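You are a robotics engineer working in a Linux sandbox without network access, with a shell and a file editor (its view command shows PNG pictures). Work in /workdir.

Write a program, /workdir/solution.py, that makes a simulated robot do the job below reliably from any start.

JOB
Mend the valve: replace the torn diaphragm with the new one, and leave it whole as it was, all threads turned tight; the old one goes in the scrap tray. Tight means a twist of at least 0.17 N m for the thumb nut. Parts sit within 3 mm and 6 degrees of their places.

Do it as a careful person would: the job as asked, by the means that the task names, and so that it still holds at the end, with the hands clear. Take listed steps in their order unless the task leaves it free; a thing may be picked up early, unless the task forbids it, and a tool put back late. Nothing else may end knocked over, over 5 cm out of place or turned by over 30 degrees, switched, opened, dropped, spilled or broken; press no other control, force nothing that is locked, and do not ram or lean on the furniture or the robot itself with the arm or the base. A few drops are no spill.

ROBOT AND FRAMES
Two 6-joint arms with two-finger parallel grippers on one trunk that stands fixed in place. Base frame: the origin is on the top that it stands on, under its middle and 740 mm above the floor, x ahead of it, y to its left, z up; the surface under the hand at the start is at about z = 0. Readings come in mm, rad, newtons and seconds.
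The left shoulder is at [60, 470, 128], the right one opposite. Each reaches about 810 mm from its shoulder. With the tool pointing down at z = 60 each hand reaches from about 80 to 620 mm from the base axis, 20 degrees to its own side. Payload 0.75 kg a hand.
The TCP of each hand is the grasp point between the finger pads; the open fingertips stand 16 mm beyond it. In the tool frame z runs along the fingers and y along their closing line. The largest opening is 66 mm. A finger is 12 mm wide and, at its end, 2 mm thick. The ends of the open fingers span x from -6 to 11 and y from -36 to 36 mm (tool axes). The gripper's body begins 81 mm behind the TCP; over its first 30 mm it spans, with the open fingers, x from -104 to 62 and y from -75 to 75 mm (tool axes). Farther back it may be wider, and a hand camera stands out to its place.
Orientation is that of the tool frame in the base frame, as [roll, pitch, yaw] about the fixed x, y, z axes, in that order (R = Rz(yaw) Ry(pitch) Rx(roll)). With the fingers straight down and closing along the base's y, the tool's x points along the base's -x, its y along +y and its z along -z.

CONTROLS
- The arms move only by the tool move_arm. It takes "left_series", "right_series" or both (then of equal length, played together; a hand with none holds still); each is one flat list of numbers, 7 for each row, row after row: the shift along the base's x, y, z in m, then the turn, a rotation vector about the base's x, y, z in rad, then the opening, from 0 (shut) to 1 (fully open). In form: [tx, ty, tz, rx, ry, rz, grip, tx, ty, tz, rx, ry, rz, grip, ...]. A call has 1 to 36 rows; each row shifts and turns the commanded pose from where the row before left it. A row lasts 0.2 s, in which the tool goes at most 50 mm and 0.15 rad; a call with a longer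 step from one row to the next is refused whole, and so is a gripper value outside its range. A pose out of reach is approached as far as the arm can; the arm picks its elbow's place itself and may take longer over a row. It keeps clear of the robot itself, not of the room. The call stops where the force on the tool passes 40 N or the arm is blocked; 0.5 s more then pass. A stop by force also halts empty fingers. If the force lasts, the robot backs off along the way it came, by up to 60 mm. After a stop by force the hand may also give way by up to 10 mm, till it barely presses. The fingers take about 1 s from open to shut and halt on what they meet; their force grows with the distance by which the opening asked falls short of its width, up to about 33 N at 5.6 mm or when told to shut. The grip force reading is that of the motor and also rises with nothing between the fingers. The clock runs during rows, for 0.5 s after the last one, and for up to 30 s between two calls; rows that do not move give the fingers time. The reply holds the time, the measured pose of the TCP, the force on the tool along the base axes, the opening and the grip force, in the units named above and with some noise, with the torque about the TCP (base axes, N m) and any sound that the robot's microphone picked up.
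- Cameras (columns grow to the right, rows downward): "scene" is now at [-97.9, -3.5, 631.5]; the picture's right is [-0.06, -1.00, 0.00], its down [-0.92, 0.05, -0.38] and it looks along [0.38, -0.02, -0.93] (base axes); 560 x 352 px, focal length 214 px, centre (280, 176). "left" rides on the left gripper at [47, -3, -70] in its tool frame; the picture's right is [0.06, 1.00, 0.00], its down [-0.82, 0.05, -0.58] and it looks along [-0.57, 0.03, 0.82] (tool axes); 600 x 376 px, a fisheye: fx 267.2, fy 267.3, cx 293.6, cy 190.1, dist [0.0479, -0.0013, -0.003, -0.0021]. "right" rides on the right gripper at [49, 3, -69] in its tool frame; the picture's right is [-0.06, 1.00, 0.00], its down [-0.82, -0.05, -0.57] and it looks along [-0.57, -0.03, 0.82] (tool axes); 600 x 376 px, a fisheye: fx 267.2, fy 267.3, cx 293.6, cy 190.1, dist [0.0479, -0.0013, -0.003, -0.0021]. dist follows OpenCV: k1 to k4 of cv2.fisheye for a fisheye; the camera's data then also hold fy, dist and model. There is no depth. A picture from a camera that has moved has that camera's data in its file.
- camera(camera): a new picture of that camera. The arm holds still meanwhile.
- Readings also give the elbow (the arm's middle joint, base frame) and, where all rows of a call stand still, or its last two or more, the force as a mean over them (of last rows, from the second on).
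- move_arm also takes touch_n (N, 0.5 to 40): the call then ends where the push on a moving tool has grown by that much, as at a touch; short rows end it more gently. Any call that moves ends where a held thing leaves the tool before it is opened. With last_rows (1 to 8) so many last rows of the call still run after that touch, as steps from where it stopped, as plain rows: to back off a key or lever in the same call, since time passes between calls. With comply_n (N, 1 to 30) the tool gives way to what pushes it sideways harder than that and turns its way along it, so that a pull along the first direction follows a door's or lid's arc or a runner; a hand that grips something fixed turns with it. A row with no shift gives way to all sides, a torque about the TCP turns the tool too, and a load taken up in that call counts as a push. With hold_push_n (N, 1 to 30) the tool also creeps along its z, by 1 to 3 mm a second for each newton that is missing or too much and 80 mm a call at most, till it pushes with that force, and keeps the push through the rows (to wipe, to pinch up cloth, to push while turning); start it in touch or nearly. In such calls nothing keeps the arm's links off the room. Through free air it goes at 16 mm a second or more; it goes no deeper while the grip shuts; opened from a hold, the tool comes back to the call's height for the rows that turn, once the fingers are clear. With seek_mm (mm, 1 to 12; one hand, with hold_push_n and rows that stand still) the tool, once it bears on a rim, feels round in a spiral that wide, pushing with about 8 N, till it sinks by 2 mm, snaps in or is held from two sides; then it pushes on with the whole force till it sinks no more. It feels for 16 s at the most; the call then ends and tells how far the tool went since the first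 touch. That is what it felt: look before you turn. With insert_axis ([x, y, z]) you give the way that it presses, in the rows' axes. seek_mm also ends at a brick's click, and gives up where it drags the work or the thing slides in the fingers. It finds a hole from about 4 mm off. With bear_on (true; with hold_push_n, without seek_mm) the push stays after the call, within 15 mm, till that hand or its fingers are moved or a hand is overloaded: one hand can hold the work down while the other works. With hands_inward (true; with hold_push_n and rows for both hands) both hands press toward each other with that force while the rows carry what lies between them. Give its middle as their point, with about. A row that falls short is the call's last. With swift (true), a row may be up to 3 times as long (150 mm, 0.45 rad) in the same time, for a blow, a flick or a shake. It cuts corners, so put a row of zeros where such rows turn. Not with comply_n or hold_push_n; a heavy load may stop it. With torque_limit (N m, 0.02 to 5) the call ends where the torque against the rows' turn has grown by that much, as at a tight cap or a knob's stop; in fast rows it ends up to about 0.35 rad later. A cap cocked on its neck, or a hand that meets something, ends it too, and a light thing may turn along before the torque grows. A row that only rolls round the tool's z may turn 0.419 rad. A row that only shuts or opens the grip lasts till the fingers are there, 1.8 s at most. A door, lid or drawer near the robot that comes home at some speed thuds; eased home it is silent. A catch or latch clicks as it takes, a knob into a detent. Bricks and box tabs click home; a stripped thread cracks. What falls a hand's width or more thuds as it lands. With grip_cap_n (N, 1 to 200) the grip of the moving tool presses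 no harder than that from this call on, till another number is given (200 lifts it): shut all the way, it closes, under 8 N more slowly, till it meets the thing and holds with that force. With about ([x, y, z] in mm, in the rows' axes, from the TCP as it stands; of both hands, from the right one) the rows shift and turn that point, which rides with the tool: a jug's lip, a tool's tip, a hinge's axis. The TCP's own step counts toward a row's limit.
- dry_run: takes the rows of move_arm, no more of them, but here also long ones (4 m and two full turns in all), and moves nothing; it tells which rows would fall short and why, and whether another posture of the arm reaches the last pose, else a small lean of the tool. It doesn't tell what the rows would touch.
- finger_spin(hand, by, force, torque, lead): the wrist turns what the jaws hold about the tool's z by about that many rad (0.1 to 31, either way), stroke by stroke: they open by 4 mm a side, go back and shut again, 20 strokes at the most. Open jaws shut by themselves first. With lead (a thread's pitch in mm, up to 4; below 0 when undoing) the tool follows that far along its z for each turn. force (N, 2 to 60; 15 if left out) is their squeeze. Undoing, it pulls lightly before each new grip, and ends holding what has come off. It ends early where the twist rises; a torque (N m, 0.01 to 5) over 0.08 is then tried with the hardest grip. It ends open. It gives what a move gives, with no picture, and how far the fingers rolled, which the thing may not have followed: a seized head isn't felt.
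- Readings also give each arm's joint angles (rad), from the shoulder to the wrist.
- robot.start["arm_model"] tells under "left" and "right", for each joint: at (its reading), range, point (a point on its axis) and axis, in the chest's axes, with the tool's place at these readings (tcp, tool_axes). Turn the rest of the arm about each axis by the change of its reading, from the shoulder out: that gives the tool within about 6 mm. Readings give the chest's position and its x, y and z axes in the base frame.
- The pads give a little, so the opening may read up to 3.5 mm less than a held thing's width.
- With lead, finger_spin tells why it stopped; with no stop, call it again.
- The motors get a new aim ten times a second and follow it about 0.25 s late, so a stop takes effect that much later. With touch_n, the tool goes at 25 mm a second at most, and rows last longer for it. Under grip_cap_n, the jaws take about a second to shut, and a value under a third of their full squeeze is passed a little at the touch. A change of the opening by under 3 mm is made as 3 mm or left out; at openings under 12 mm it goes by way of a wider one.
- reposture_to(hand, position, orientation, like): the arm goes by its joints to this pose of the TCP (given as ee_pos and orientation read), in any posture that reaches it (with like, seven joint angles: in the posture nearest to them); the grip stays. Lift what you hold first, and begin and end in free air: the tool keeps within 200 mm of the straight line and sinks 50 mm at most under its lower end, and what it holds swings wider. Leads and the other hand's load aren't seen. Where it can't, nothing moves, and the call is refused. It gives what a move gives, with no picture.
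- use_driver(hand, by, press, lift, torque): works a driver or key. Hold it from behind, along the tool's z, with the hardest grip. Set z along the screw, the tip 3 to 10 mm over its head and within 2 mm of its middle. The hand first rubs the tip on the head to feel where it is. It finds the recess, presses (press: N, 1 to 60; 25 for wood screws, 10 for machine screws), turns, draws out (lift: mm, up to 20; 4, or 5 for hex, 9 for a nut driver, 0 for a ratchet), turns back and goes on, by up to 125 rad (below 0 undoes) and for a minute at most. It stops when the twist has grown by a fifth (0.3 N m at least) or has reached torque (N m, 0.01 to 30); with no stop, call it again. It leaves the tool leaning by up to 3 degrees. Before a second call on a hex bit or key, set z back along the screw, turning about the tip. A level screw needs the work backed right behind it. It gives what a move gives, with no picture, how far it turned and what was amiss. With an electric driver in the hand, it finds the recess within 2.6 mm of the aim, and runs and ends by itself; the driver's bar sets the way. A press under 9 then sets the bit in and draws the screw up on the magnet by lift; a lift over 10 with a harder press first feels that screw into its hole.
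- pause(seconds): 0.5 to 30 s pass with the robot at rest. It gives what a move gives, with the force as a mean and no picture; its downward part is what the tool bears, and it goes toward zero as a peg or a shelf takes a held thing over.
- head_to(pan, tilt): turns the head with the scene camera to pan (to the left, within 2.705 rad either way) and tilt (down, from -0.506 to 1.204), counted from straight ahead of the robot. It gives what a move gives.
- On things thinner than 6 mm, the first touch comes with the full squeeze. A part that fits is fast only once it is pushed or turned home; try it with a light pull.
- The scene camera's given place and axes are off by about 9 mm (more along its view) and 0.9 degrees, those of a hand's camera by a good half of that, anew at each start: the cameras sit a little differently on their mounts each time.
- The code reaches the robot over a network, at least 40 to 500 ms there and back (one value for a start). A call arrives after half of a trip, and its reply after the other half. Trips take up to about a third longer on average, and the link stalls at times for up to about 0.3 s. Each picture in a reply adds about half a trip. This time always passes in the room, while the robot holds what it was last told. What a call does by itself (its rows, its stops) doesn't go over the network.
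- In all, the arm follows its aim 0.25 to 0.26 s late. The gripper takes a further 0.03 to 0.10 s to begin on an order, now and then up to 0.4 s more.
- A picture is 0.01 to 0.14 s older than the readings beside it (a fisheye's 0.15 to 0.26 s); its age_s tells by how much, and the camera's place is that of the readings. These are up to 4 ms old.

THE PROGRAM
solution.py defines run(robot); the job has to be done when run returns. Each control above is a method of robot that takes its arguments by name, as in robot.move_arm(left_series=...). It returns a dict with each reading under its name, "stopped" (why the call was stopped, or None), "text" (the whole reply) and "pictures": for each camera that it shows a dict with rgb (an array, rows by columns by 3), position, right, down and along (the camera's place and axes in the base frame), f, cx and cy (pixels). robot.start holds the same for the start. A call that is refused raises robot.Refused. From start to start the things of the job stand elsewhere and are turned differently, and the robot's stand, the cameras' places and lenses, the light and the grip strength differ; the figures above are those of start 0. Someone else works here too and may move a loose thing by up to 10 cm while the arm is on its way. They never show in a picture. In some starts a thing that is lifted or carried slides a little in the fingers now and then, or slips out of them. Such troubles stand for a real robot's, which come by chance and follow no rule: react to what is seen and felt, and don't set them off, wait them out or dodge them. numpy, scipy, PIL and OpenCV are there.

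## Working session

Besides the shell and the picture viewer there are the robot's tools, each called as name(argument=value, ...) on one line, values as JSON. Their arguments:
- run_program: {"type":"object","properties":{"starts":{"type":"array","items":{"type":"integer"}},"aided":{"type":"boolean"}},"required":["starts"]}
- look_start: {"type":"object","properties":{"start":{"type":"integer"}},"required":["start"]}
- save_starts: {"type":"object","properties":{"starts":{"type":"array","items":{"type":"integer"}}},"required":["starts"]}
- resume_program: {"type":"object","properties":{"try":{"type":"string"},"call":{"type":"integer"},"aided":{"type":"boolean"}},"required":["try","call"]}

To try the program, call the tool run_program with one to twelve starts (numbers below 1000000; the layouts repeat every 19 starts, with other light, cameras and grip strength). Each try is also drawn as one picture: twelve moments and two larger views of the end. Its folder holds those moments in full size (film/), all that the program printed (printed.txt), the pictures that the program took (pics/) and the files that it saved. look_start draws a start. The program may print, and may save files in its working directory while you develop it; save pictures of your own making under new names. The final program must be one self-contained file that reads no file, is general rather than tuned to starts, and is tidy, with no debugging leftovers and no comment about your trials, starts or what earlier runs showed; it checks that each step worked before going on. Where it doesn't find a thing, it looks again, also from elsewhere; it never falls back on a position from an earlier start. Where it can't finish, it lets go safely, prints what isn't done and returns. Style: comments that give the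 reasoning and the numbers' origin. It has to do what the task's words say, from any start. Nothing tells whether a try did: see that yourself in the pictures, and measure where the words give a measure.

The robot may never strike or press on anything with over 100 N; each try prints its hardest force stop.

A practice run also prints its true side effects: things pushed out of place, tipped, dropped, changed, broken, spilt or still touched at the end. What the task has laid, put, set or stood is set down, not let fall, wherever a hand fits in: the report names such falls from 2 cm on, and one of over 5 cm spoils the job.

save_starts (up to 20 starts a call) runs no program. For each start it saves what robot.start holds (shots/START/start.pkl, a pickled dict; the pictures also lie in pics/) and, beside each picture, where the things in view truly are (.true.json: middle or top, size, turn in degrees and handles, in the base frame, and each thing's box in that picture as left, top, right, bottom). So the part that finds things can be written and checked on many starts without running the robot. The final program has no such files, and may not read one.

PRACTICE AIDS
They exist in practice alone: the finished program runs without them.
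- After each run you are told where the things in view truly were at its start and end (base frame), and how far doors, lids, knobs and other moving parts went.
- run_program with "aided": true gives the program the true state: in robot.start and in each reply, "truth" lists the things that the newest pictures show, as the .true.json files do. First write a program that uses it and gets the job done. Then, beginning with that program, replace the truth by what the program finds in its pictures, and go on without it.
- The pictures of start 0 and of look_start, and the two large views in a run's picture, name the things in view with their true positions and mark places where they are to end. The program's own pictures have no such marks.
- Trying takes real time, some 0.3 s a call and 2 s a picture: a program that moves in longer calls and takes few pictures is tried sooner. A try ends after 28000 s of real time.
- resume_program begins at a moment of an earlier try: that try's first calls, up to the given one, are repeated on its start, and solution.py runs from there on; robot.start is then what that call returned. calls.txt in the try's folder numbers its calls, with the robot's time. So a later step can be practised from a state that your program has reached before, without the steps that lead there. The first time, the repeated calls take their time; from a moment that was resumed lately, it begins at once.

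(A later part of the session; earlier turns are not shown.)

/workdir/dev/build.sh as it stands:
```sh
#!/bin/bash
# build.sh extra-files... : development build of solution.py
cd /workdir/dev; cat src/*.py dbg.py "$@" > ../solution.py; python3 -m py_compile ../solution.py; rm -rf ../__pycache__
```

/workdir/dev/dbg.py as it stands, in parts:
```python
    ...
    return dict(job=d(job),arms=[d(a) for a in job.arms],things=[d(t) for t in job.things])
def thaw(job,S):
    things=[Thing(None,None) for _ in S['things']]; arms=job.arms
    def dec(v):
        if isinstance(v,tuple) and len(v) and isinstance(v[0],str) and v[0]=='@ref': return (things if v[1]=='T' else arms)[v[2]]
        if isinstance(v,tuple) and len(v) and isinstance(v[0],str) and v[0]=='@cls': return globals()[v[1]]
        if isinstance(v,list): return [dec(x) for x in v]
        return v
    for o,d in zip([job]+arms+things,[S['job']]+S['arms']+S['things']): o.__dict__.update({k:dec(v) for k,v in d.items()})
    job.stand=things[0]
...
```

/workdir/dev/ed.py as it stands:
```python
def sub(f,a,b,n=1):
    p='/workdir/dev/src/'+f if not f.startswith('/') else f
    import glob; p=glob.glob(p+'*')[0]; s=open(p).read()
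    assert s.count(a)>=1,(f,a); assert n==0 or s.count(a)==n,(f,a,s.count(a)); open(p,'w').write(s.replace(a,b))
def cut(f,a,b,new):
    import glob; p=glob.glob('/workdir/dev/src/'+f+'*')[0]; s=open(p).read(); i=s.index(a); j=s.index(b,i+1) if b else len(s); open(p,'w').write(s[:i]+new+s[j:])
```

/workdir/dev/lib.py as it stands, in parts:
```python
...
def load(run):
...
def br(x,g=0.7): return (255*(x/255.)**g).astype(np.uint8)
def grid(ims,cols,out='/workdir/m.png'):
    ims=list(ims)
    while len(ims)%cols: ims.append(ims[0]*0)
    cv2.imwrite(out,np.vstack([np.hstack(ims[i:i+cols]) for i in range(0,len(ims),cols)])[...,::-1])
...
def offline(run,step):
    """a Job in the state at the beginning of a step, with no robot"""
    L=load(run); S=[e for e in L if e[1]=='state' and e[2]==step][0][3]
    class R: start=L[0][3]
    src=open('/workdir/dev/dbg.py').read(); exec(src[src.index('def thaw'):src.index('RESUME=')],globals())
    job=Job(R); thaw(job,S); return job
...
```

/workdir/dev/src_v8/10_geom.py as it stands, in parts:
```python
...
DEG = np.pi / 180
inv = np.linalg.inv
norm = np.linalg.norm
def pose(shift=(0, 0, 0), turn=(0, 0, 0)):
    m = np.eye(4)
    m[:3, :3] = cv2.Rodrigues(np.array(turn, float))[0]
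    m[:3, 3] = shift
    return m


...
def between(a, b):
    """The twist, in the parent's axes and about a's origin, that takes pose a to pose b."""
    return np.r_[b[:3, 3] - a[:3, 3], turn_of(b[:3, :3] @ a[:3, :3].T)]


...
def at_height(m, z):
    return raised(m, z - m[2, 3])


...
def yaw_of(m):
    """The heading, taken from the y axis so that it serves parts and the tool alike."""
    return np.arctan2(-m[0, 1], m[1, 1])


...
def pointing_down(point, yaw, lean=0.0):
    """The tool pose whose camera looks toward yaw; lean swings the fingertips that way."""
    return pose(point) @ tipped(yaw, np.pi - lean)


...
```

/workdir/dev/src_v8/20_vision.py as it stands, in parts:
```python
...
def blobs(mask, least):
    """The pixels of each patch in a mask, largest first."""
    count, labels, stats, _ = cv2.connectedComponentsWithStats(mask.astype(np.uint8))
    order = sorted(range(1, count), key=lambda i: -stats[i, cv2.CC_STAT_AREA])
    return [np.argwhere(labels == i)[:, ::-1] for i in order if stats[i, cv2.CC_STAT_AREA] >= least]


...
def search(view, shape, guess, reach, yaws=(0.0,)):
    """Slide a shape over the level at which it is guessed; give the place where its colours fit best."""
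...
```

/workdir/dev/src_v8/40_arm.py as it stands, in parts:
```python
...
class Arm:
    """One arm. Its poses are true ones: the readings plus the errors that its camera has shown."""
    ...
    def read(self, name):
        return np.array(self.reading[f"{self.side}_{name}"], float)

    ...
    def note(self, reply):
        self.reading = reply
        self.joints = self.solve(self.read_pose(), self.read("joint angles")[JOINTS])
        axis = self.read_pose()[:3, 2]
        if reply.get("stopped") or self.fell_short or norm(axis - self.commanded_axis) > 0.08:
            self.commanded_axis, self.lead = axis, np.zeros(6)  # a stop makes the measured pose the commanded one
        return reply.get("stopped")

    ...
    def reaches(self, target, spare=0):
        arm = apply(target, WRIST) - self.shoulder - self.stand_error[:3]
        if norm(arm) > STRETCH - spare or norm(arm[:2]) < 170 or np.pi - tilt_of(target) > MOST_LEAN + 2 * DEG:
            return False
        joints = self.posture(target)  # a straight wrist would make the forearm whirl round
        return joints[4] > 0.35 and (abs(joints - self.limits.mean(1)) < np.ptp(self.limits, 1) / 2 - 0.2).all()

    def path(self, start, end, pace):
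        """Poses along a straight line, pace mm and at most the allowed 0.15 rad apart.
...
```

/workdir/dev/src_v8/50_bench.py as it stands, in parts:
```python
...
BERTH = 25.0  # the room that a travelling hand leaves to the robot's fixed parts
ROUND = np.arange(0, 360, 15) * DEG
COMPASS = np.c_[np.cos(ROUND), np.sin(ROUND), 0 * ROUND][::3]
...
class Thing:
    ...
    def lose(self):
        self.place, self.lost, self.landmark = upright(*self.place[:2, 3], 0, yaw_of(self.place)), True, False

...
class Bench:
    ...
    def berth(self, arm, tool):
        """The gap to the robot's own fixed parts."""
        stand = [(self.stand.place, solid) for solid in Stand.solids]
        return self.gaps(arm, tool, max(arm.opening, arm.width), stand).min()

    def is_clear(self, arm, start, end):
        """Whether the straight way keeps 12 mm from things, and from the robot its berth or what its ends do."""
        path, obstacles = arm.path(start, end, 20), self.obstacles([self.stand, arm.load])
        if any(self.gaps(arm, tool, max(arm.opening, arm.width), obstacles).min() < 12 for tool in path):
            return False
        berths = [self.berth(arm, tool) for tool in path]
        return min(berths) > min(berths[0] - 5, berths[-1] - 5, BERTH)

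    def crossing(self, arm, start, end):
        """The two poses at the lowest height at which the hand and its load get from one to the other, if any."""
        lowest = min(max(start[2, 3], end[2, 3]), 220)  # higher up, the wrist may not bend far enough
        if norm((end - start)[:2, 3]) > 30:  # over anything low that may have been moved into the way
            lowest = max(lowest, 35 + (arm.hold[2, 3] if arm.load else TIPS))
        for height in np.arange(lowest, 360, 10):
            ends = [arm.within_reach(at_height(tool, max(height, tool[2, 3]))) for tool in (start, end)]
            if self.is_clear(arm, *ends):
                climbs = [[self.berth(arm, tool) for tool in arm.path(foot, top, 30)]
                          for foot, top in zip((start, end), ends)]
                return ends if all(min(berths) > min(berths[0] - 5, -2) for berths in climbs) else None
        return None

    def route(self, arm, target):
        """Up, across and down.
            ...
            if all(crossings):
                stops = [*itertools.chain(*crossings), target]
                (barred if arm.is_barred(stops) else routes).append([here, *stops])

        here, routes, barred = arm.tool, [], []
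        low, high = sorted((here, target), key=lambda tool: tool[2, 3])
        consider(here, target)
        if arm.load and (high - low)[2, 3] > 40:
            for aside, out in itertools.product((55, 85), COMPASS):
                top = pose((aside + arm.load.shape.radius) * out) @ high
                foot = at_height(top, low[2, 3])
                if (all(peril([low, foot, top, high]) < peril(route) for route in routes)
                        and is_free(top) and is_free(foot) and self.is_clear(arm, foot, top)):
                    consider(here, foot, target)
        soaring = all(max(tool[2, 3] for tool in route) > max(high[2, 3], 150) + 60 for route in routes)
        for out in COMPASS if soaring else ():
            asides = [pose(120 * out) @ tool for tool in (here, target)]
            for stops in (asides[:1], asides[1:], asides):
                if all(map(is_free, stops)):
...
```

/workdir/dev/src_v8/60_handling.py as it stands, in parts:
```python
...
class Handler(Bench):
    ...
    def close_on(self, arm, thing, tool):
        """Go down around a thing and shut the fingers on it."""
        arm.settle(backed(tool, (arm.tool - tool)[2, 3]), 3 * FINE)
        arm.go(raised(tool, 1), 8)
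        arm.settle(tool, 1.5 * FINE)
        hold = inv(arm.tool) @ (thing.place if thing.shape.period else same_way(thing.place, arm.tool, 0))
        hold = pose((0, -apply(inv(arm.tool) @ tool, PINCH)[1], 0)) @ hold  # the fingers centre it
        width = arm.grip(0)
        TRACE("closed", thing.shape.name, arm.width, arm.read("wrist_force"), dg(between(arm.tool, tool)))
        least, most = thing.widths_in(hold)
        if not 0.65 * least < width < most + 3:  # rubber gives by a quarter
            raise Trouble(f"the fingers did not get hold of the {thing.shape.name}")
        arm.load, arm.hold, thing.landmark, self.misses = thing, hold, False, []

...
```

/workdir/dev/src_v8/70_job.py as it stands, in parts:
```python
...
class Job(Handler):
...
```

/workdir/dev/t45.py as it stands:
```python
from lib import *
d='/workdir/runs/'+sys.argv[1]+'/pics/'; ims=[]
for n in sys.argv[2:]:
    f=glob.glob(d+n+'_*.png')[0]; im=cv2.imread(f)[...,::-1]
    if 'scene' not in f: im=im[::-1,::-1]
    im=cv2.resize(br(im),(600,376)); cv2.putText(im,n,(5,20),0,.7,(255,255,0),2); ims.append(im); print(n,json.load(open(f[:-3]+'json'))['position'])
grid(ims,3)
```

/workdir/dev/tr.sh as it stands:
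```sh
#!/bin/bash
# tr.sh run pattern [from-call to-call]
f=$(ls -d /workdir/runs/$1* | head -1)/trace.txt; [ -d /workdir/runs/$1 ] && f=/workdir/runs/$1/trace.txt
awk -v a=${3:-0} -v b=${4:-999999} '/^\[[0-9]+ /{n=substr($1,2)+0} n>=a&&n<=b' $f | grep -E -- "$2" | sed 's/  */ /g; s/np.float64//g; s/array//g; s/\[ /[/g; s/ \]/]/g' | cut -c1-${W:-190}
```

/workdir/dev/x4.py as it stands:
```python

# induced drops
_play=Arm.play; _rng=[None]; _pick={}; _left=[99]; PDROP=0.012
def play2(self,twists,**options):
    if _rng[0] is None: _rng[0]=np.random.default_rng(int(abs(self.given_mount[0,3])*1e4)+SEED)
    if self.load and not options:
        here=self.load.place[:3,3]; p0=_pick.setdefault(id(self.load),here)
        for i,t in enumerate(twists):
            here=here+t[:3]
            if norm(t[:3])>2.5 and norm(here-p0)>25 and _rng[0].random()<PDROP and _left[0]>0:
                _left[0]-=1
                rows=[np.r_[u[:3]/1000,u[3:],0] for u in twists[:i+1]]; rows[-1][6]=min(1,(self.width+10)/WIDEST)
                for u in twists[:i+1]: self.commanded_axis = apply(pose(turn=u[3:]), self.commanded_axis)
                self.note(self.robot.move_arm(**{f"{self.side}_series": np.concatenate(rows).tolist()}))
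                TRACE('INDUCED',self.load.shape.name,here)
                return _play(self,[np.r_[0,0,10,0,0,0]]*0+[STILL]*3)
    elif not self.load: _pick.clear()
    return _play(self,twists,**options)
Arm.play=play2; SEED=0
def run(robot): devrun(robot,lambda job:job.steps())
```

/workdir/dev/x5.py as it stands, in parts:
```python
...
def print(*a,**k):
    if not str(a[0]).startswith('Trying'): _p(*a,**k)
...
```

```bash
cd /workdir/dev; cat > t47.py <<'E'
from lib import *
d='/workdir/runs/049_start537/'
C=[l.split() for l in open(d+'calls.txt') if 'camera' in l]; P=sorted({(int(f.split('/')[-1].split('_')[0])) for f in glob.glob(d+'pics/*.png')})[1:]
out=[]
for c,p in zip(C,P):
    if not 1050<float(c[1])<1330: continue
    f=glob.glob(d+'pics/%03d_*.png'%p)[0]
    if 'scene' in f: continue
    im=cv2.imread(f)[::-1,::-1,::-1].copy(); r,g,b=cv2.split(im.astype(int)); m=(g>r+14)&(g>b+8); B=blobs(m,3000)
    if B:
        c0=B[0].mean(0); s=int(np.ptp(B[0],axis=0).max()*1.25)
        out.append((p,len(B[0]),cv2.resize(br(cv2.getRectSubPix(im,(s,s),tuple(map(float,c0))),.55),(400,400),interpolation=cv2.INTER_CUBIC)))
print([(a,b) for a,b,_ in out]); grid([o[2] for o in out][::max(1,len(out)//8)][:8],4)
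E
python3 t47.py
```

```text
[(769, 16365), (775, 11022), (800, 20773), (808, 27373), (832, 12202), (835, 12147), (838, 12266), (842, 10609), (845, 10691), (850, 11097), (854, 20159), (863, 27055), (886, 6377), (889, 8576), (892, 10582), (897, 11326), (900, 11709), (903, 12016), (907, 20602), (915, 27800), (921, 27732), (931, 19720)]
```

View /workdir/m.png

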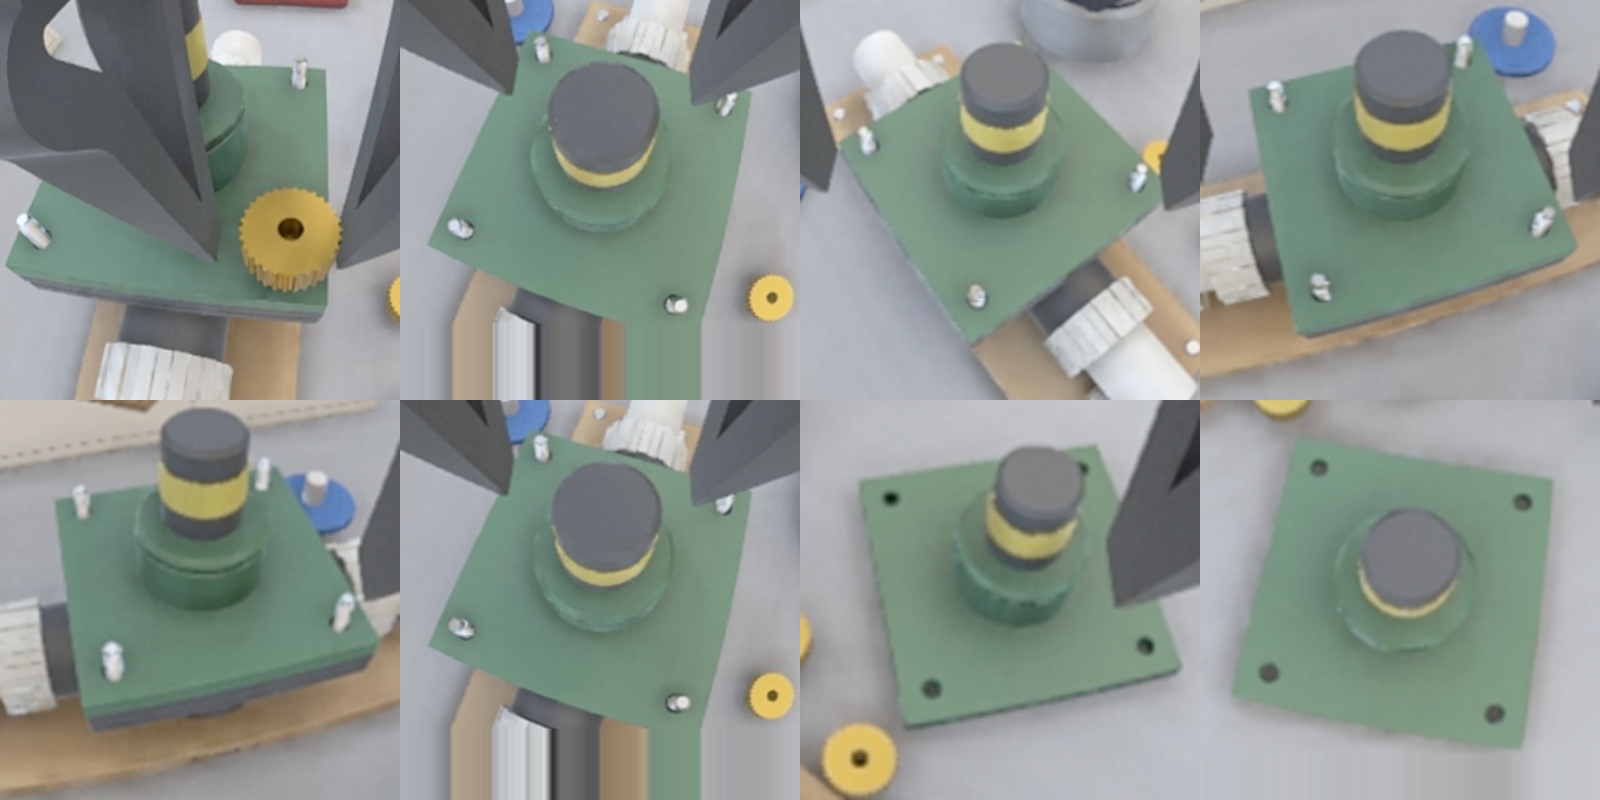

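```bash
cd /workdir/dev; cat > t48.py <<'E'
from lib import *
import re,os
R={}
for d in sorted(sum((glob.glob(f'/workdir/runs/{p}*') for p in sys.argv[1:]),[])):
    T=open(d+'/trace.txt').read().splitlines(); M={}; f=open(d+'/log.pkl','rb')
    while True:
        try: e=pickle.load(f)
        except Exception: break
        if e[1]=='move_arm':
            k=list(e[2])[0]; s=k.split('_')[0]; M[e[0]]=(np.array(e[2][k]).reshape(-1,7),np.array(e[3][s+'_ee_pos']),e[3][s+'_width'])
    steps=[(int(l[1:].split()[0]),int(re.search(r'STEP (\d+)',l)[1])) for l in T if 'STEP' in l]; S={}
    for n,(rows,p,w) in M.items():
        if rows[-1,6]==0 and w>5:
            k=[s for c,s in steps if c<n][-1]; z=p[2]-{5:63,10:63}.get(k,25); a=S.setdefault(k,[0,0])
            if z>75: a[0]+=norm(rows[:,:2].sum(0))*1000
            a[1]=max(a[1],z)
    print(d[14:],' '.join(f'{k}:{a[0]:.0f}/{a[1]:.0f}' for k,a in S.items() if k<15))
E
python3 t48.py 047
```

```text
047_start524 1:151/117 2:101/115 3:264/111 4:96/113 5:235/121 6:170/117 7:224/116 8:153/120 9:221/112 10:270/109 11:115/116 12:162/112 13:163/155 14:119/107
047_start525 1:153/121 2:82/116 3:321/102 4:95/112 5:233/114 6:211/113 7:322/116 8:188/118 9:259/111 10:157/110 11:349/119 12:115/117 13:255/159 14:121/119
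047_start526 1:153/116 2:200/137 3:238/161 4:138/117 5:242/119 6:211/122 7:240/107 8:260/114 9:266/112 10:195/106 11:326/122 12:128/121 13:277/159 14:119/119
047_start527 1:153/116 2:87/108 3:148/158 4:144/109 5:237/116 6:200/109 7:279/106 8:183/126 9:244/112 10:186/110 11:174/117 12:123/108 13:165/153 14:122/118
047_start528 1:163/113 2:98/113 3:277/110 4:132/120 5:242/125 6:217/121 7:233/120 8:165/117 9:261/115 10:268/108 11:139/122 12:122/119 13:180/165 14:123/116
047_start529 1:99/113 2:259/111 3:113/110 4:254/112 5:248/118 6:200/119 7:317/116 8:124/117 9:245/109 10:276/111 11:125/111 12:136/112 13:128/107 14:321/124
047_start530 1:96/110 2:268/108 3:108/106 4:189/110 5:230/114 6:203/123 7:277/106 8:132/117 9:300/113 10:251/110 11:117/108 12:127/111 13:117/107 14:210/120
047_start531 1:97/116 2:273/114 3:112/106 4:68/106 5:242/115 6:208/122 7:278/111 8:227/120 9:322/112 10:262/111 11:123/109 12:118/112 13:128/109 14:123/118
047_start532 1:70/103 2:96/115 3:271/114 4:71/112 5:261/126 6:186/117 7:239/107 8:180/110 9:213/112 10:194/109 11:116/112 12:120/118 13:156/161 14:119/120
047_start533 1:145/117 2:99/115 3:331/117 4:133/118 5:245/126 6:177/120 7:371/137 8:173/118 9:216/111 10:301/112 11:329/120 12:146/119 13:164/163 14:120/117
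047_start534 1:259/113 2:90/109 3:419/112 4:102/113 5:304/117 6:194/111 7:316/116 8:183/111 9:242/111 10:193/108 11:178/117 12:156/118 13:437/113 14:127/118
047_start535 1:189/162 2:73/113 3:96/104 4:86/116 5:237/118 6:120/104 7:321/107 8:119/115 9:142/115 10:159/115 11:170/157 12:130/118 13:127/119 14:121/122
```

```bash
cd /workdir/dev; cat > t49.py <<'E'
# replay loaded routes offline: t49.py RUNPREFIX...
from lib import *
import re,os,lib,time
out={}; tt=[]
src=open('/workdir/dev/dbg.py').read(); exec(src[src.index('def thaw'):src.index('RESUME=')],globals())
Arm.is_barred=lambda s,st:False
for d in sorted(sum((glob.glob(f'/workdir/runs/{p}*') for p in sys.argv[1:]),[])):
    run=d[14:]; T=open(d+'/trace.txt').read().splitlines(); L=load(run); step=0; hold=None
    class R: start=L[0][3]
    for l in T:
        m=re.search(r'STEP (\d+)',l)
        if m: step=int(m[1]); done=False
        m=re.match(r'\[(\d+) \d+s\] travel (\w+) \[(.*?)\] (\S+)',l)
        if not m or not step or done: continue
        n=int(m[1]); e=[e for e in L if e[1]=='move_arm' and e[0]<=n][-1]
        if list(e[2].values())[0][-1]!=0 or e[3][m[2]+'_width']<5: continue
        job=Job(R); thaw(job,[s for s in L if s[1]=='state' and s[2]==step][0][3]); V=[v for v in L if v[1]=='view' and v[0]<=n][-1]
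        for t,(s,p) in zip(job.things,V[5]): t.place=p
        arm=[a for a in job.arms if a.side==m[2]][0]; arm.note(e[3]); arm.opening=0; arm.load=job.steps()[step-1][2]; arm.hold=inv(V[2]@inv(V[3]))@arm.load.place
        target=pointing_down(np.array(m[3].split(),float),float(m[4])*DEG); done=True; t0=time.process_time()
        try: r=job.route(arm,target)
        except NoWay: continue
        tt.append(time.process_time()-t0); h=[(p@arm.hold)[2,3] for p in r]
        out.setdefault(arm.load.shape.name,[]).append((sum(norm((a-b)[:2,3]) for a,b,z in zip(r,r[1:],h) if z>75),max(h),sum(norm(between(a,b)*(1,1,1,150,150,150))*((y+z)/200)**2 for a,b,y,z in zip(r,r[1:],h,h[1:]))))
for k,v in out.items(): print(k,len(v),'high way, top, peril: mean',np.mean(v,0).round(),'max',np.max(v,0).round())
print('cpu',np.mean(tt),max(tt))
E
cat > /tmp/e.py <<'E'
import sys; sys.path.insert(0,'/workdir/dev')
from ed import *
sub('50','foot = at_height(top, low[2, 3])','foot = at_height(top, max(low[2, 3], 35 + arm.hold[2, 3]))')
sub('50','itertools.product((55, 85), COMPASS)','itertools.product((55, 85, 115), COMPASS)')
E
python3 /tmp/e.py; export OMP_NUM_THREADS=1; (SRC=src_v8 python3 t49.py 047 > /tmp/a.txt &  python3 t49.py 047 > /tmp/b.txt; wait); cat /tmp/a.txt /tmp/b.txt
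```

```text
thumb nut 96 high way, top, peril: mean [155. 117. 421.] max [ 421.  171. 1425.]
bonnet 24 high way, top, peril: mean [222. 111. 328.] max [305. 118. 437.]
spring 24 high way, top, peril: mean [195. 107. 298.] max [228. 110. 385.]
torn diaphragm 12 high way, top, peril: mean [270. 113. 543.] max [331. 119. 746.]
new diaphragm 12 high way, top, peril: mean [160. 111. 309.] max [263. 116. 573.]
cpu 0.3054639565357141 2.5949389480000065
thumb nut 96 high way, top, peril: mean [164. 114. 382.] max [ 470.  161. 1425.]
bonnet 24 high way, top, peril: mean [186. 111. 289.] max [305. 118. 437.]
spring 24 high way, top, peril: mean [161. 107. 245.] max [292. 110. 314.]
torn diaphragm 12 high way, top, peril: mean [270. 113. 543.] max [331. 119. 746.]
new diaphragm 12 high way, top, peril: mean [154. 111. 291.] max [263. 116. 573.]
cpu 0.5746280181607142 2.7042719610000034
```

```bash
cd /workdir/dev; sed -e "s/if not m or not step or done: continue/if not m or step not in STEPS or done: continue/" -e "s/^out={}; tt=\[\]/out={}; tt=[]; STEPS=eval(os.environ['STEPS'])/" t49.py > t50.py; python3 - <<'E'
s=open('/workdir/dev/t50.py').read()
s=s.replace("        out.setdefault(","""        print(run,step,job.body.place[:2,3].round(),[(*p[:2,3].round().astype(int).tolist(),round(z),round(yaw_of(p)/DEG)) for p,z in zip(r,h)])
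        low,high=sorted((arm.tool,target),key=lambda t:t[2,3])
        for o in COMPASS:
            top=pose((85+arm.load.shape.radius)*o)@high; foot=at_height(top,35+arm.hold[2,3])
            if o@(low-high)[:3,3]>0: print('   ',o[:2].round(1),arm.reaches(foot),round(job.berth(arm,foot)),job.is_clear(arm,foot,top),why(job,arm,foot,arm.width,[arm.load])[:3],(lambda c:c and round((c[0]@arm.hold)[2,3]))(job.crossing(arm,foot,low)))
        out.setdefault(""")
open('/workdir/dev/t50.py','w').write(s)
E
STEPS='(6,3)' python3 t50.py 047_start528 047_start531 047_start534 | cut -c1-230
```

```text
047_start528 3 [255. 100.] [(295, 57, 106, 178), (295, 57, 106, 178), (342, 9, 106, 178), (342, 9, 105, 178), (142, 59, 105, -17), (142, 59, 20, -17)]
    [0. 1.] True 100 False [('Body', 0, 'fing0', -22), ('Body', 1, 'fing0', 0), ('Body', 1, 'fing2', 0)] 155
    [-0.7  0.7] True 100 False [('Body', 0, 'fing0', -28), ('Body', 0, 'fing2', -17), ('Body', 1, 'fing0', -17)] 155
    [-1.  0.] True 100 False [('Body', 0, 'fing0', 2), ('Body', 0, 'fing2', -18), ('Body', 1, 'fing0', 10)] 105
    [-0.7 -0.7] True 100 False [('Body', 1, 'fing0', -10), ('Body', 1, 'fing2', -20)] 85
047_start528 6 [255. 100.] [(256, 99, 97, -60), (256, 99, 107, -60), (130, 99, 107, -60), (130, 99, 35, -60), (80, 219, 35, -90), (80, 219, 20, -90)]
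    [0. 1.] True 100 False [('Body', 0, 'fing2', 0), ('Body', 1, 'fing0', -12), ('Body', 1, 'fing2', -12)] 75
    [-0.7  0.7] True 100 False [('Body', 0, 'fing0', 7), ('Body', 1, 'fing0', -12)] 85
    [-1.  0.] True 100 False [('Body', 0, 'fing0', -8)] 75
    [-0.7 -0.7] True 100 False [('Body', 0, 'fing0', -2), ('Body', 1, 'fing0', -12), ('Body', 4, 'fing0', 1)] 85
047_start531 3 [213. 159.] [(173, 201, 105, -2), (173, 201, 105, -2), (126, 249, 105, -2), (126, 249, 45, -2), (102, 119, 45, -17), (102, 119, 20, -17)]
    [-1.  0.] True 100 True [] 45
    [-0.7 -0.7] True 100 False [('Bonnet', 2, 'hand1', 6)] 45
    [-0. -1.] True 100 False [('Body', 0, 'fing0', -22), ('Body', 1, 'fing0', -2), ('Body', 1, 'fing2', -2)] 105
    [ 0.7 -0.7] True 100 False [('Body', 0, 'fing0', -27), ('Body', 0, 'fing2', -16), ('Body', 1, 'fing0', -18)] 155
047_start531 6 [213. 159.] [(215, 158, 98, -61), (215, 158, 108, -61), (304, 247, 108, -61), (304, 247, 65, -61), (220, 359, 65, -76), (220, 359, 20, -76)]
    [1. 0.] True 100 False [('Body', 0, 'fing2', -3)] 85
    [0.7 0.7] True 100 False [('Body', 0, 'fing2', 0), ('Body', 1, 'fing2', -6), ('Body', 4, 'fing2', 3)] 85
    [0. 1.] True 100 False [('Body', 0, 'fing2', 0), ('Body', 1, 'fing0', -13), ('Body', 1, 'fing2', -13)] 75
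    [-0.7  0.7] True 100 False [('Body', 0, 'fing0', 7), ('Body', 1, 'fing0', -13)] 85
047_start534 3 [221. 142.] [(258, 104, 104, 179), (258, 104, 114, 179), (306, 57, 114, 179), (306, 57, 105, 179), (221, 336, 105, -76), (221, 336, 20, -76)]
    [0.7 0.7] True 100 False [('Bonnet', 2, 'hand1', 7)] 75
    [0. 1.] True 100 False [('Body', 0, 'fing0', -18), ('Body', 1, 'fing0', -4), ('Body', 1, 'fing2', -4)] 105
    [-0.7  0.7] True 100 False [('Body', 0, 'fing0', -27), ('Body', 0, 'fing2', -11), ('Body', 1, 'fing0', -15)] 145
    [-1.  0.] True 100 False [('Body', 0, 'fing0', -4), ('Body', 0, 'fing2', -16), ('Body', 1, 'fing2', 4)] 135
047_start534 6 [221. 142.] [(223, 139, 104, -59), (223, 139, 104, -59), (312, 228, 104, -59), (312, 228, 35, -59), (300, 316, 35, -104), (300, 316, 20, -104)]
    [1. 0.] True 100 False [('Body', 0, 'fing2', -5)] 75
    [0.7 0.7] True 100 False [('Body', 0, 'fing2', -1), ('Body', 1, 'fing2', -8), ('Body', 3, 'fing2', 2)] 85
    [0. 1.] True 100 False [('Body', 0, 'fing2', -3), ('Body', 1, 'fing0', -15), ('Body', 1, 'fing2', -14)] 75
    [-0.7  0.7] True 100 False [('Body', 0, 'fing0', 6), ('Body', 0, 'fing2', 11), ('Body', 1, 'fing0', -14)] 85
thumb nut 3 high way, top, peril: mean [233. 108. 454.] max [359. 114. 637.]
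spring 3 high way, top, peril: mean [126. 106. 219.] max [126. 108. 259.]
cpu 0.5810952693333336 1.1006360960000001
```

```bash
cd /workdir/dev; cat > /tmp/e.py <<'E'
import sys; sys.path.insert(0,'/workdir/dev')
from ed import *
sub('50','max(low[2, 3], 35 + arm.hold[2, 3])','max(low[2, 3], SKIM + arm.hold[2, 3])')
sub('50','''        if norm((end - start)[:2, 3]) > 30:  # over anything low that may have been moved into the way
            lowest = max(lowest, 35 + (''','''        if norm((end - start)[:2, 3]) > 30:
            lowest = max(lowest, SKIM + (''')
sub('50','''ROUND = np''','''SKIM = 35.0  # at this height it passes over any of the small parts, should one have been moved into its way
ROUND = np''')
sub('60','''  # rubber gives by a quarter
''','''  # rubber gives by a quarter
            thing.lose()
''')
E
python3 /tmp/e.py; diff -r src_v8 src; ./build.sh x4.py
```

```text
diff -r src_v8/50_bench.py src/50_bench.py
13a14
> SKIM = 35.0  # at this height it passes over any of the small parts, should one have been moved into its way
170,171c171,172
<         if norm((end - start)[:2, 3]) > 30:  # over anything low that may have been moved into the way
<             lowest = max(lowest, 35 + (arm.hold[2, 3] if arm.load else TIPS))
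---
>         if norm((end - start)[:2, 3]) > 30:
>             lowest = max(lowest, SKIM + (arm.hold[2, 3] if arm.load else TIPS))
203c204
<             for aside, out in itertools.product((55, 85), COMPASS):
---
>             for aside, out in itertools.product((55, 85, 115), COMPASS):
205c206
<                 foot = at_height(top, low[2, 3])
---
>                 foot = at_height(top, max(low[2, 3], SKIM + arm.hold[2, 3]))
diff -r src_v8/60_handling.py src/60_handling.py
59a60
>             thing.lose()
```

run_program(starts=[612,618,619,620,621,622,623,624])

```text
start 612: the program ran to its end; ended at 2859 s after 2014 calls; force stops 0; side effects: valve torn was dropped, not set down; picture: runs/051_start612/film.png
truly, at the start (base frame, mm): new diaphragm middle [257.0, -30.0, 12.0], turned -120.0 degrees; valve bonnet middle [210.0, 150.0, 106.0], turned -90.0 degrees; thumb nut middle [168.0, 192.0, 85.0], turned -90.0 degrees; thumb nut middle [252.0, 192.0, 85.0], turned -90.0 degrees; thumb nut middle [168.0, 108.0, 85.0], turned -90.0 degrees; thumb nut middle [252.0, 108.0, 85.0], turned -90.0 degrees; scrap tray top [180.0, -180.0, 4.0], turned -90.0 degrees; leaflet middle [408.0, 258.0, 133.0], turned -96.0 degrees; scrap tray middle [180.0, -180.0, 11.0], turned -90.0 degrees
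truly, at the end (base frame, mm): valve bonnet middle [210.0, 150.0, 106.0], turned -90.0 degrees; thumb nut middle [168.0, 192.0, 86.0], turned -83.0 degrees; thumb nut middle [252.0, 192.0, 86.0], turned -77.0 degrees; thumb nut middle [168.0, 108.0, 86.0], turned -125.0 degrees; thumb nut middle [252.0, 108.0, 86.0], turned 114.0 degrees; torn diaphragm middle [177.0, -185.0, 16.0], turned -35.0 degrees; scrap tray top [179.0, -182.0, 4.0], turned -90.0 degrees; leaflet middle [408.0, 258.0, 133.0], turned -96.0 degrees
Trying again: the thumb nut slipped out of the fingers.
Trying again: the thumb nut slipped out of the fingers.
Trying again: the fingers did not get hold of the thumb nut.
Trying again: the thumb nut slipped out of the fingers.
Trying again: the thumb nut slipped out of the fingers.
Trying again: the torn diaphragm slipped out of the fingers.
Trying again: the torn diaphragm slipped out of the fingers.
Trying again: the bonnet is not where it was.
Trying again: the bonnet slipped out of the fingers.
Trying again: the thumb nut slipped out of the fingers.
Trying again: the thumb nut slipped out of the fingers.
ALL DONE

start 618: the program ran to its end; ended at 2085 s after 1534 calls; force stops 0; side effects: none; picture: runs/051_start618/film.png
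truly, at the start (base frame, mm): new diaphragm middle [119.0, -46.0, 12.0], turned 129.0 degrees; valve bonnet middle [210.0, 150.0, 106.0], turned -90.0 degrees; thumb nut middle [168.0, 192.0, 85.0], turned -90.0 degrees; thumb nut middle [252.0, 192.0, 85.0], turned -90.0 degrees; thumb nut middle [168.0, 108.0, 85.0], turned -90.0 degrees; thumb nut middle [252.0, 108.0, 85.0], turned -90.0 degrees; scrap tray top [180.0, -180.0, 4.0], turned -90.0 degrees; leaflet middle [430.0, 74.0, 133.0], turned -100.0 degrees; scrap tray middle [180.0, -180.0, 11.0], turned -90.0 degrees
truly, at the end (base frame, mm): new diaphragm middle [211.0, 150.0, 76.0], turned 143.0 degrees; valve spring middle [210.0, 150.0, 83.0], turned -85.0 degrees; valve bonnet middle [349.0, 176.0, 31.0], turned -136.0 degrees; thumb nut middle [213.0, 341.0, 8.0], turned -114.0 degrees; thumb nut middle [97.0, 224.0, 8.0], turned 36.0 degrees; thumb nut middle [95.0, 158.0, 8.0], turned -129.0 degrees; thumb nut middle [96.0, 97.0, 8.0], turned 98.0 degrees; torn diaphragm middle [179.0, -181.0, 16.0], turned -135.0 degrees; scrap tray top [178.0, -179.0, 4.0], turned -90.0 degrees; scrap tray middle [178.0, -179.0, 11.0], turned -90.0 degrees
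Trying again: the thumb nut slipped out of the fingers.
Trying again: the thumb nut slipped out of the fingers.
Trying again: the bonnet slipped out of the fingers.
Trying again: the bonnet is nowhere to be seen.
Trying again: the bonnet is not where it was.
Trying again: the bonnet slipped out of the fingers.
Trying again: the bonnet slipped out of the fingers.
Trying again: the bonnet is nowhere to be seen.
Trying again: the bonnet is nowhere to be seen.
Trying again: the bonnet is nowhere to be seen.
Trying again: the bonnet is nowhere to be seen.
FAILED in step 10 Trouble('the bonnet is nowhere to be seen')

start 619: the program ran to its end; ended at 2807 s after 2112 calls; force stops 0; side effects: none; picture: runs/051_start619/film.png
truly, at the start (base frame, mm): new diaphragm middle [384.0, 24.0, 12.0], turned 97.0 degrees; valve bonnet middle [260.0, 100.0, 106.0], turned -90.0 degrees; thumb nut middle [218.0, 142.0, 85.0], turned -90.0 degrees; thumb nut middle [302.0, 142.0, 85.0], turned -90.0 degrees; thumb nut middle [218.0, 58.0, 85.0], turned -90.0 degrees; thumb nut middle [302.0, 58.0, 85.0], turned -90.0 degrees; scrap tray top [197.0, -118.0, 4.0], turned 83.0 degrees; scrap tray middle [197.0, -118.0, 11.0], turned 83.0 degrees; leaflet middle [556.0, 108.0, 133.0], turned -90.0 degrees
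truly, at the end (base frame, mm): valve bonnet middle [259.0, 100.0, 106.0], turned -90.0 degrees; thumb nut middle [218.0, 142.0, 86.0], turned 42.0 degrees; thumb nut middle [302.0, 142.0, 86.0], turned -122.0 degrees; thumb nut middle [218.0, 58.0, 86.0], turned -157.0 degrees; thumb nut middle [302.0, 58.0, 86.0], turned 106.0 degrees; torn diaphragm middle [197.0, -122.0, 16.0], turned 50.0 degrees; scrap tray top [197.0, -119.0, 4.0], turned 83.0 degrees
Trying again: the thumb nut slipped out of the fingers.
Trying again: the thumb nut slipped out of the fingers.
Trying again: the thumb nut slipped out of the fingers.
Trying again: the torn diaphragm slipped out of the fingers.
Trying again: the torn diaphragm slipped out of the fingers.
Trying again: the new diaphragm slipped out of the fingers.
ALL DONE

start 620: the program ran to its end; ended at 2960 s after 1872 calls; force stops 0; side effects: none; picture: runs/051_start620/film.png
truly, at the start (base frame, mm): new diaphragm middle [169.0, -35.0, 12.0], turned -150.0 degrees; valve bonnet middle [210.0, 150.0, 106.0], turned -90.0 degrees; thumb nut middle [168.0, 192.0, 85.0], turned -90.0 degrees; thumb nut middle [252.0, 192.0, 85.0], turned -90.0 degrees; thumb nut middle [168.0, 108.0, 85.0], turned -90.0 degrees; thumb nut middle [252.0, 108.0, 85.0], turned -90.0 degrees; scrap tray top [180.0, -180.0, 4.0], turned -90.0 degrees; leaflet middle [465.0, 149.0, 133.0], turned -89.0 degrees; scrap tray middle [180.0, -180.0, 11.0], turned -90.0 degrees
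truly, at the end (base frame, mm): valve bonnet middle [210.0, 150.0, 106.0], turned -90.0 degrees; thumb nut middle [168.0, 192.0, 86.0], turned -81.0 degrees; thumb nut middle [252.0, 192.0, 86.0], turned -51.0 degrees; thumb nut middle [168.0, 108.0, 86.0], turned -126.0 degrees; thumb nut middle [252.0, 108.0, 86.0], turned 132.0 degrees; torn diaphragm middle [177.0, -175.0, 16.0], turned 61.0 degrees; scrap tray top [178.0, -178.0, 4.0], turned -90.0 degrees; scrap tray middle [178.0, -178.0, 11.0], turned -90.0 degrees; leaflet middle [466.0, 149.0, 133.0], turned -89.0 degrees
Trying again: the thumb nut slipped out of the fingers.
Trying again: the thumb nut slipped out of the fingers.
Trying again: the new diaphragm slipped out of the fingers.
Trying again: the thumb nut slipped out of the fingers.
Trying again: the thumb nut slipped out of the fingers.
Trying again: the thumb nut slipped out of the fingers.
Trying again: the thumb nut slipped out of the fingers.
Trying again: the thumb nut slipped out of the fingers.
ALL DONE

start 621: the program ran to its end; ended at 3013 s after 2132 calls; force stops 0; side effects: none; picture: runs/051_start621/film.png
truly, at the start (base frame, mm): new diaphragm middle [271.0, -164.0, 12.0], turned 29.0 degrees; valve bonnet middle [160.0, 100.0, 106.0], turned -90.0 degrees; thumb nut middle [118.0, 142.0, 85.0], turned -90.0 degrees; thumb nut middle [202.0, 142.0, 85.0], turned -90.0 degrees; thumb nut middle [118.0, 58.0, 85.0], turned -90.0 degrees; thumb nut middle [202.0, 58.0, 85.0], turned -90.0 degrees; scrap tray top [108.0, -133.0, 4.0], turned 15.0 degrees; leaflet middle [383.0, 248.0, 133.0], turned -96.0 degrees; scrap tray middle [108.0, -133.0, 11.0], turned 15.0 degrees
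truly, at the end (base frame, mm): valve bonnet middle [160.0, 100.0, 106.0], turned -90.0 degrees; thumb nut middle [118.0, 142.0, 86.0], turned -128.0 degrees; thumb nut middle [202.0, 142.0, 86.0], turned -113.0 degrees; thumb nut middle [118.0, 58.0, 86.0], turned -127.0 degrees; thumb nut middle [202.0, 58.0, 86.0], turned -133.0 degrees; torn diaphragm middle [109.0, -134.0, 16.0], turned -106.0 degrees; scrap tray top [108.0, -134.0, 4.0], turned 15.0 degrees; leaflet middle [386.0, 247.0, 133.0], turned -95.0 degrees
Trying again: the bonnet slipped out of the fingers.
Trying again: the bonnet slipped out of the fingers.
Trying again: the spring slipped out of the fingers.
Trying again: the spring slipped out of the fingers.
Trying again: the thumb nut slipped out of the fingers.
Trying again: the thumb nut slipped out of the fingers.
Trying again: the thumb nut slipped out of the fingers.
Trying again: the fingers did not get hold of the thumb nut.
Trying again: the fingers did not get hold of the thumb nut.
Trying again: the fingers did not get hold of the thumb nut.
Trying again: the fingers did not get hold of the thumb nut.
ALL DONE

start 622: the program ran to its end; ended at 2007 s after 1464 calls; force stops 0; side effects: none; picture: runs/051_start622/film.png
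truly, at the start (base frame, mm): new diaphragm middle [243.0, -24.0, 12.0], turned -25.0 degrees; valve bonnet middle [160.0, 150.0, 106.0], turned -90.0 degrees; thumb nut middle [118.0, 192.0, 85.0], turned -90.0 degrees; thumb nut middle [202.0, 192.0, 85.0], turned -90.0 degrees; thumb nut middle [118.0, 108.0, 85.0], turned -90.0 degrees; thumb nut middle [202.0, 108.0, 85.0], turned -90.0 degrees; scrap tray top [130.0, -180.0, 4.0], turned -90.0 degrees; leaflet middle [363.0, 319.0, 133.0], turned -100.0 degrees
truly, at the end (base frame, mm): new diaphragm middle [243.0, -24.0, 12.0], turned -25.0 degrees; valve bonnet middle [160.0, 150.0, 106.0], turned -90.0 degrees; thumb nut middle [118.0, 192.0, 85.0], turned -90.0 degrees; thumb nut middle [44.0, 246.0, 8.0], turned -60.0 degrees; thumb nut middle [53.0, 174.0, 8.0], turned 62.0 degrees; thumb nut middle [352.0, 178.0, 11.0], turned 28.0 degrees; scrap tray top [130.0, -180.0, 4.0], turned -90.0 degrees; leaflet middle [363.0, 319.0, 133.0], turned -100.0 degrees
Trying again: the thumb nut slipped out of the fingers.
Trying again: the thumb nut slipped out of the fingers.
Trying again: the thumb nut slipped out of the fingers.
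Trying again: the thumb nut slipped out of the fingers.
Trying again: the thumb nut is nowhere to be seen.
Trying again: the thumb nut is nowhere to be seen.
Trying again: the thumb nut is nowhere to be seen.
Trying again: the thumb nut is nowhere to be seen.
Trying again: the thumb nut is nowhere to be seen.
Trying again: the thumb nut is nowhere to be seen.
Trying again: the thumb nut is nowhere to be seen.
Trying again: the thumb nut is nowhere to be seen.
FAILED in step 3 Trouble('the thumb nut is nowhere to be seen')

start 623: the program ran to its end; ended at 3471 s after 2091 calls; force stops 0; side effects: none; picture: runs/051_start623/film.png
truly, at the start (base frame, mm): new diaphragm middle [366.0, 129.0, 12.0], turned 38.0 degrees; valve bonnet middle [260.0, 100.0, 106.0], turned -90.0 degrees; thumb nut middle [218.0, 142.0, 85.0], turned -90.0 degrees; thumb nut middle [302.0, 142.0, 85.0], turned -90.0 degrees; thumb nut middle [218.0, 58.0, 85.0], turned -90.0 degrees; thumb nut middle [302.0, 58.0, 85.0], turned -90.0 degrees; scrap tray top [220.0, -136.0, 4.0], turned 79.0 degrees; leaflet middle [540.0, 164.0, 133.0], turned -86.0 degrees
truly, at the end (base frame, mm): valve bonnet middle [260.0, 100.0, 106.0], turned -90.0 degrees; thumb nut middle [218.0, 142.0, 86.0], turned -173.0 degrees; thumb nut middle [302.0, 142.0, 86.0], turned -79.0 degrees; thumb nut middle [218.0, 58.0, 86.0], turned -68.0 degrees; thumb nut middle [302.0, 58.0, 86.0], turned -107.0 degrees; torn diaphragm middle [216.0, -140.0, 16.0], turned 111.0 degrees; scrap tray top [218.0, -138.0, 4.0], turned 79.0 degrees
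Trying again: the thumb nut slipped out of the fingers.
Trying again: the thumb nut slipped out of the fingers.
Trying again: the torn diaphragm slipped out of the fingers.
Trying again: the torn diaphragm slipped out of the fingers.
Trying again: the spring slipped out of the fingers.
Trying again: the bonnet slipped out of the fingers.
Trying again: the thumb nut slipped out of the fingers.
Trying again: the thumb nut is not where it was.
ALL DONE

start 624: the program ran to its end; ended at 2998 s after 1888 calls; force stops 0; side effects: none; picture: runs/051_start624/film.png
truly, at the start (base frame, mm): new diaphragm middle [325.0, 127.0, 12.0], turned 158.0 degrees; valve bonnet middle [210.0, 150.0, 106.0], turned -90.0 degrees; thumb nut middle [168.0, 192.0, 85.0], turned -90.0 degrees; thumb nut middle [252.0, 192.0, 85.0], turned -90.0 degrees; thumb nut middle [168.0, 108.0, 85.0], turned -90.0 degrees; thumb nut middle [252.0, 108.0, 85.0], turned -90.0 degrees; scrap tray top [180.0, -180.0, 4.0], turned -90.0 degrees; leaflet middle [490.0, 182.0, 133.0], turned -89.0 degrees; scrap tray middle [180.0, -180.0, 11.0], turned -90.0 degrees
truly, at the end (base frame, mm): valve bonnet middle [211.0, 150.0, 106.0], turned -90.0 degrees; thumb nut middle [168.0, 192.0, 86.0], turned -83.0 degrees; thumb nut middle [252.0, 192.0, 86.0], turned -113.0 degrees; thumb nut middle [168.0, 108.0, 86.0], turned -79.0 degrees; thumb nut middle [252.0, 108.0, 86.0], turned -105.0 degrees; torn diaphragm middle [179.0, -186.0, 16.0], turned 142.0 degrees; scrap tray top [180.0, -181.0, 4.0], turned -90.0 degrees; leaflet middle [490.0, 182.0, 133.0], turned -89.0 degrees; scrap tray middle [180.0, -181.0, 11.0], turned -90.0 degrees
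Trying again: the thumb nut slipped out of the fingers.
Trying again: the thumb nut slipped out of the fingers.
Trying again: the spring slipped out of the fingers.
Trying again: the spring slipped out of the fingers.
Trying again: the torn diaphragm slipped out of the fingers.
Trying again: the bonnet slipped out of the fingers.
Trying again: the thumb nut slipped out of the fingers.
Trying again: the thumb nut slipped out of the fingers.
Trying again: the thumb nut slipped out of the fingers.
Trying again: the thumb nut slipped out of the fingers.
Trying again: the thumb nut slipped out of the fingers.
ALL DONE
```

```bash
cd /workdir/dev; cp -r src src_v9; for s in 612 619 623 624; do echo == $s; a=$(grep -m1 'STEP 7 ' ../runs/051_start$s/trace.txt | cut -c2- | cut -d' ' -f1); b=$(grep -m1 'STEP 8 ' ../runs/051_start$s/trace.txt | cut -c2- | cut -d' ' -f1); W=150 ./tr.sh 051_start$s 'measure torn|TROUBLE|INDUCED|examine|closed' $((a+1)) $b; done; W=150 ./tr.sh 046_start609 'INDUCED torn|examine torn'
```

```text
== 612
[1045 1429s] closed torn diaphragm 10.2 [0.1 1.4 -0.1] [0.61 -0.98 1.15 -0.45 -0.39 0.05]
[1050 1436s] INDUCED torn diaphragm [195.66 50.26 115.46]
[1051 1437s] TROUBLE the torn diaphragm slipped out of the fingers
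[1077 1466s] examine torn diaphragm [175. 76. 11.] [(180, (0.21)), (140, (0.19))]
[1090 1499s] examine torn diaphragm [244. 77. 11.] [(91, (0.16)), (140, (0.11))]
[1104 1529s] examine torn diaphragm [94. 96. 0.] [(19, (0.64)), (140, (0.3))]
[1115 1558s] measure torn diaphragm [-1.5 -1.56 1.19 -0.6 0.36 1.55] 0.932 [90.55 94.39 8.69] 
[1120 1564s] closed torn diaphragm 10.2 [1.1 -1. 0.2] [-0.47 1.53 0.58 0.16 -0.32 -0.09]
[1129 1574s] INDUCED torn diaphragm [182.19 -181.78 89.08]
[1130 1575s] TROUBLE the torn diaphragm slipped out of the fingers
[1153 1600s] examine torn diaphragm [183. -182. 0.] [(0, (0.81)), (140, (0.17))]
[1159 1616s] measure torn diaphragm [0.06 -0.53 0.33 -0.41 0.51 0.] 0.972 [182.53 -180.46 2.12] 
[1162 1620s] closed torn diaphragm 10.2 [0.5 -0.4 3.5] [-0.36 0.1 0.36 -0.2 -0.09 -0.16]
[1184 1642s] measure torn diaphragm [1.11 0.62 -1.43 0.03 0.51 0.] 0.957 [175.81 -168.57 2.57] 
== 619
[1067 1417s] closed torn diaphragm 10.3 [0.9 -1.7 2.5] [-0.25 -0.47 -0.91 0.2 0.31 0.06]
[1079 1432s] INDUCED torn diaphragm [204.64 -113.42 30.91]
[1080 1434s] TROUBLE the torn diaphragm slipped out of the fingers
[1107 1467s] examine torn diaphragm [204. -115. 0.] [(0, (0.84)), (140, (0.16))]
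[1113 1484s] measure torn diaphragm [0.33 -0.59 0.22 -0.28 0.36 0.] 0.959 [204.83 -114.86 3.74] 
[1120 1492s] closed torn diaphragm 10.3 [0.1 0.4 -0.2] [0.48 0.66 -1.48 0.53 -0.18 -0.55]
[1121 1494s] INDUCED torn diaphragm [204.32 -114.01 35.19]
[1122 1495s] TROUBLE the torn diaphragm slipped out of the fingers
[1146 1521s] examine torn diaphragm [202. -116. 0.] [(0, (0.81)), (140, (0.23))]
[1152 1538s] measure torn diaphragm [0.21 -0.54 0.31 -0.42 0.28 0.] 1.0 [202.12 -116.68 3.78] 
[1155 1542s] closed torn diaphragm 10.3 [-0.2 1. 0.7] [-1.11 0.82 -1.39 -0.09 -0.13 0.03]
[1180 1567s] measure torn diaphragm [0.17 -0.19 -1.58 -0.08 0.11 0.] 0.943 [206.07 -116.03 2.42] 
== 623
[994 1619s] closed torn diaphragm 10.5 [-2.4 3.4 0.6] [-0.15 0.18 -0.83 -0.58 0.15 0.21]
[1004 1635s] INDUCED torn diaphragm [229.77 -125.52 68.14]
[1005 1637s] TROUBLE the torn diaphragm slipped out of the fingers
[1034 1682s] examine torn diaphragm [227. -125. 0.] [(0, (0.8)), (140, (0.23))]
[1040 1701s] measure torn diaphragm [-0.67 -0.45 -0.52 0.09 0.51 -0.] 0.932 [230.2 -126.5 4.32] 
[1043 1706s] closed torn diaphragm 10.5 [0.8 0.8 0.] [0.68 1.02 0.92 0.3 -0.37 -0.3]
[1052 1717s] INDUCED torn diaphragm [227.87 -127.6 69.32]
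[1053 1719s] TROUBLE the torn diaphragm slipped out of the fingers
[1076 1750s] examine torn diaphragm [228. -123. 0.] [(0, (0.81)), (140, (0.2))]
[1082 1769s] measure torn diaphragm [-1.09 -0.83 -0.36 -0.01 0.52 -0.] 0.892 [230.11 -124.69 4.5] 
[1085 1774s] closed torn diaphragm 10.5 [0. 0.2 0.5] [0.48 0.04 -0.92 -0.42 0.02 0.03]
[1107 1802s] measure torn diaphragm [-0.61 -0.15 0.59 0.09 0.43 -0.] 0.859 [226. -130.08 4.59] 
== 624
[870 1384s] closed torn diaphragm 10.2 [2. -1.9 0.2] [0.38 -0.44 -1.5 -0.28 0.3 0.14]
[875 1391s] INDUCED torn diaphragm [201.68 112.24 117.67]
[876 1392s] TROUBLE the torn diaphragm slipped out of the fingers
[899 1420s] examine torn diaphragm [203. 126. 70.] [(0, (0.93)), (180, (0.43))]
[909 1451s] measure torn diaphragm [0.22 -0.2 1.58 -0.13 0.2 -0.] 0.944 [205.37 127.31 71.56] 
[913 1457s] closed torn diaphragm 10.3 [-0.8 -3. 0.4] [-0.63 -0.63 0.9 -0.42 0.14 -0.09]
[936 1487s] measure torn diaphragm [0.43 0.54 -0.67 0.11 -0.08 0.] 0.984 [174.54 -188.65 3.33] 
[790 1333s] INDUCED torn diaphragm [130.14 -280.56 98.49]
[811 1372s] examine torn diaphragm [147. -250. 0.] [(0, (0.92)), (140, (0.19))]
```

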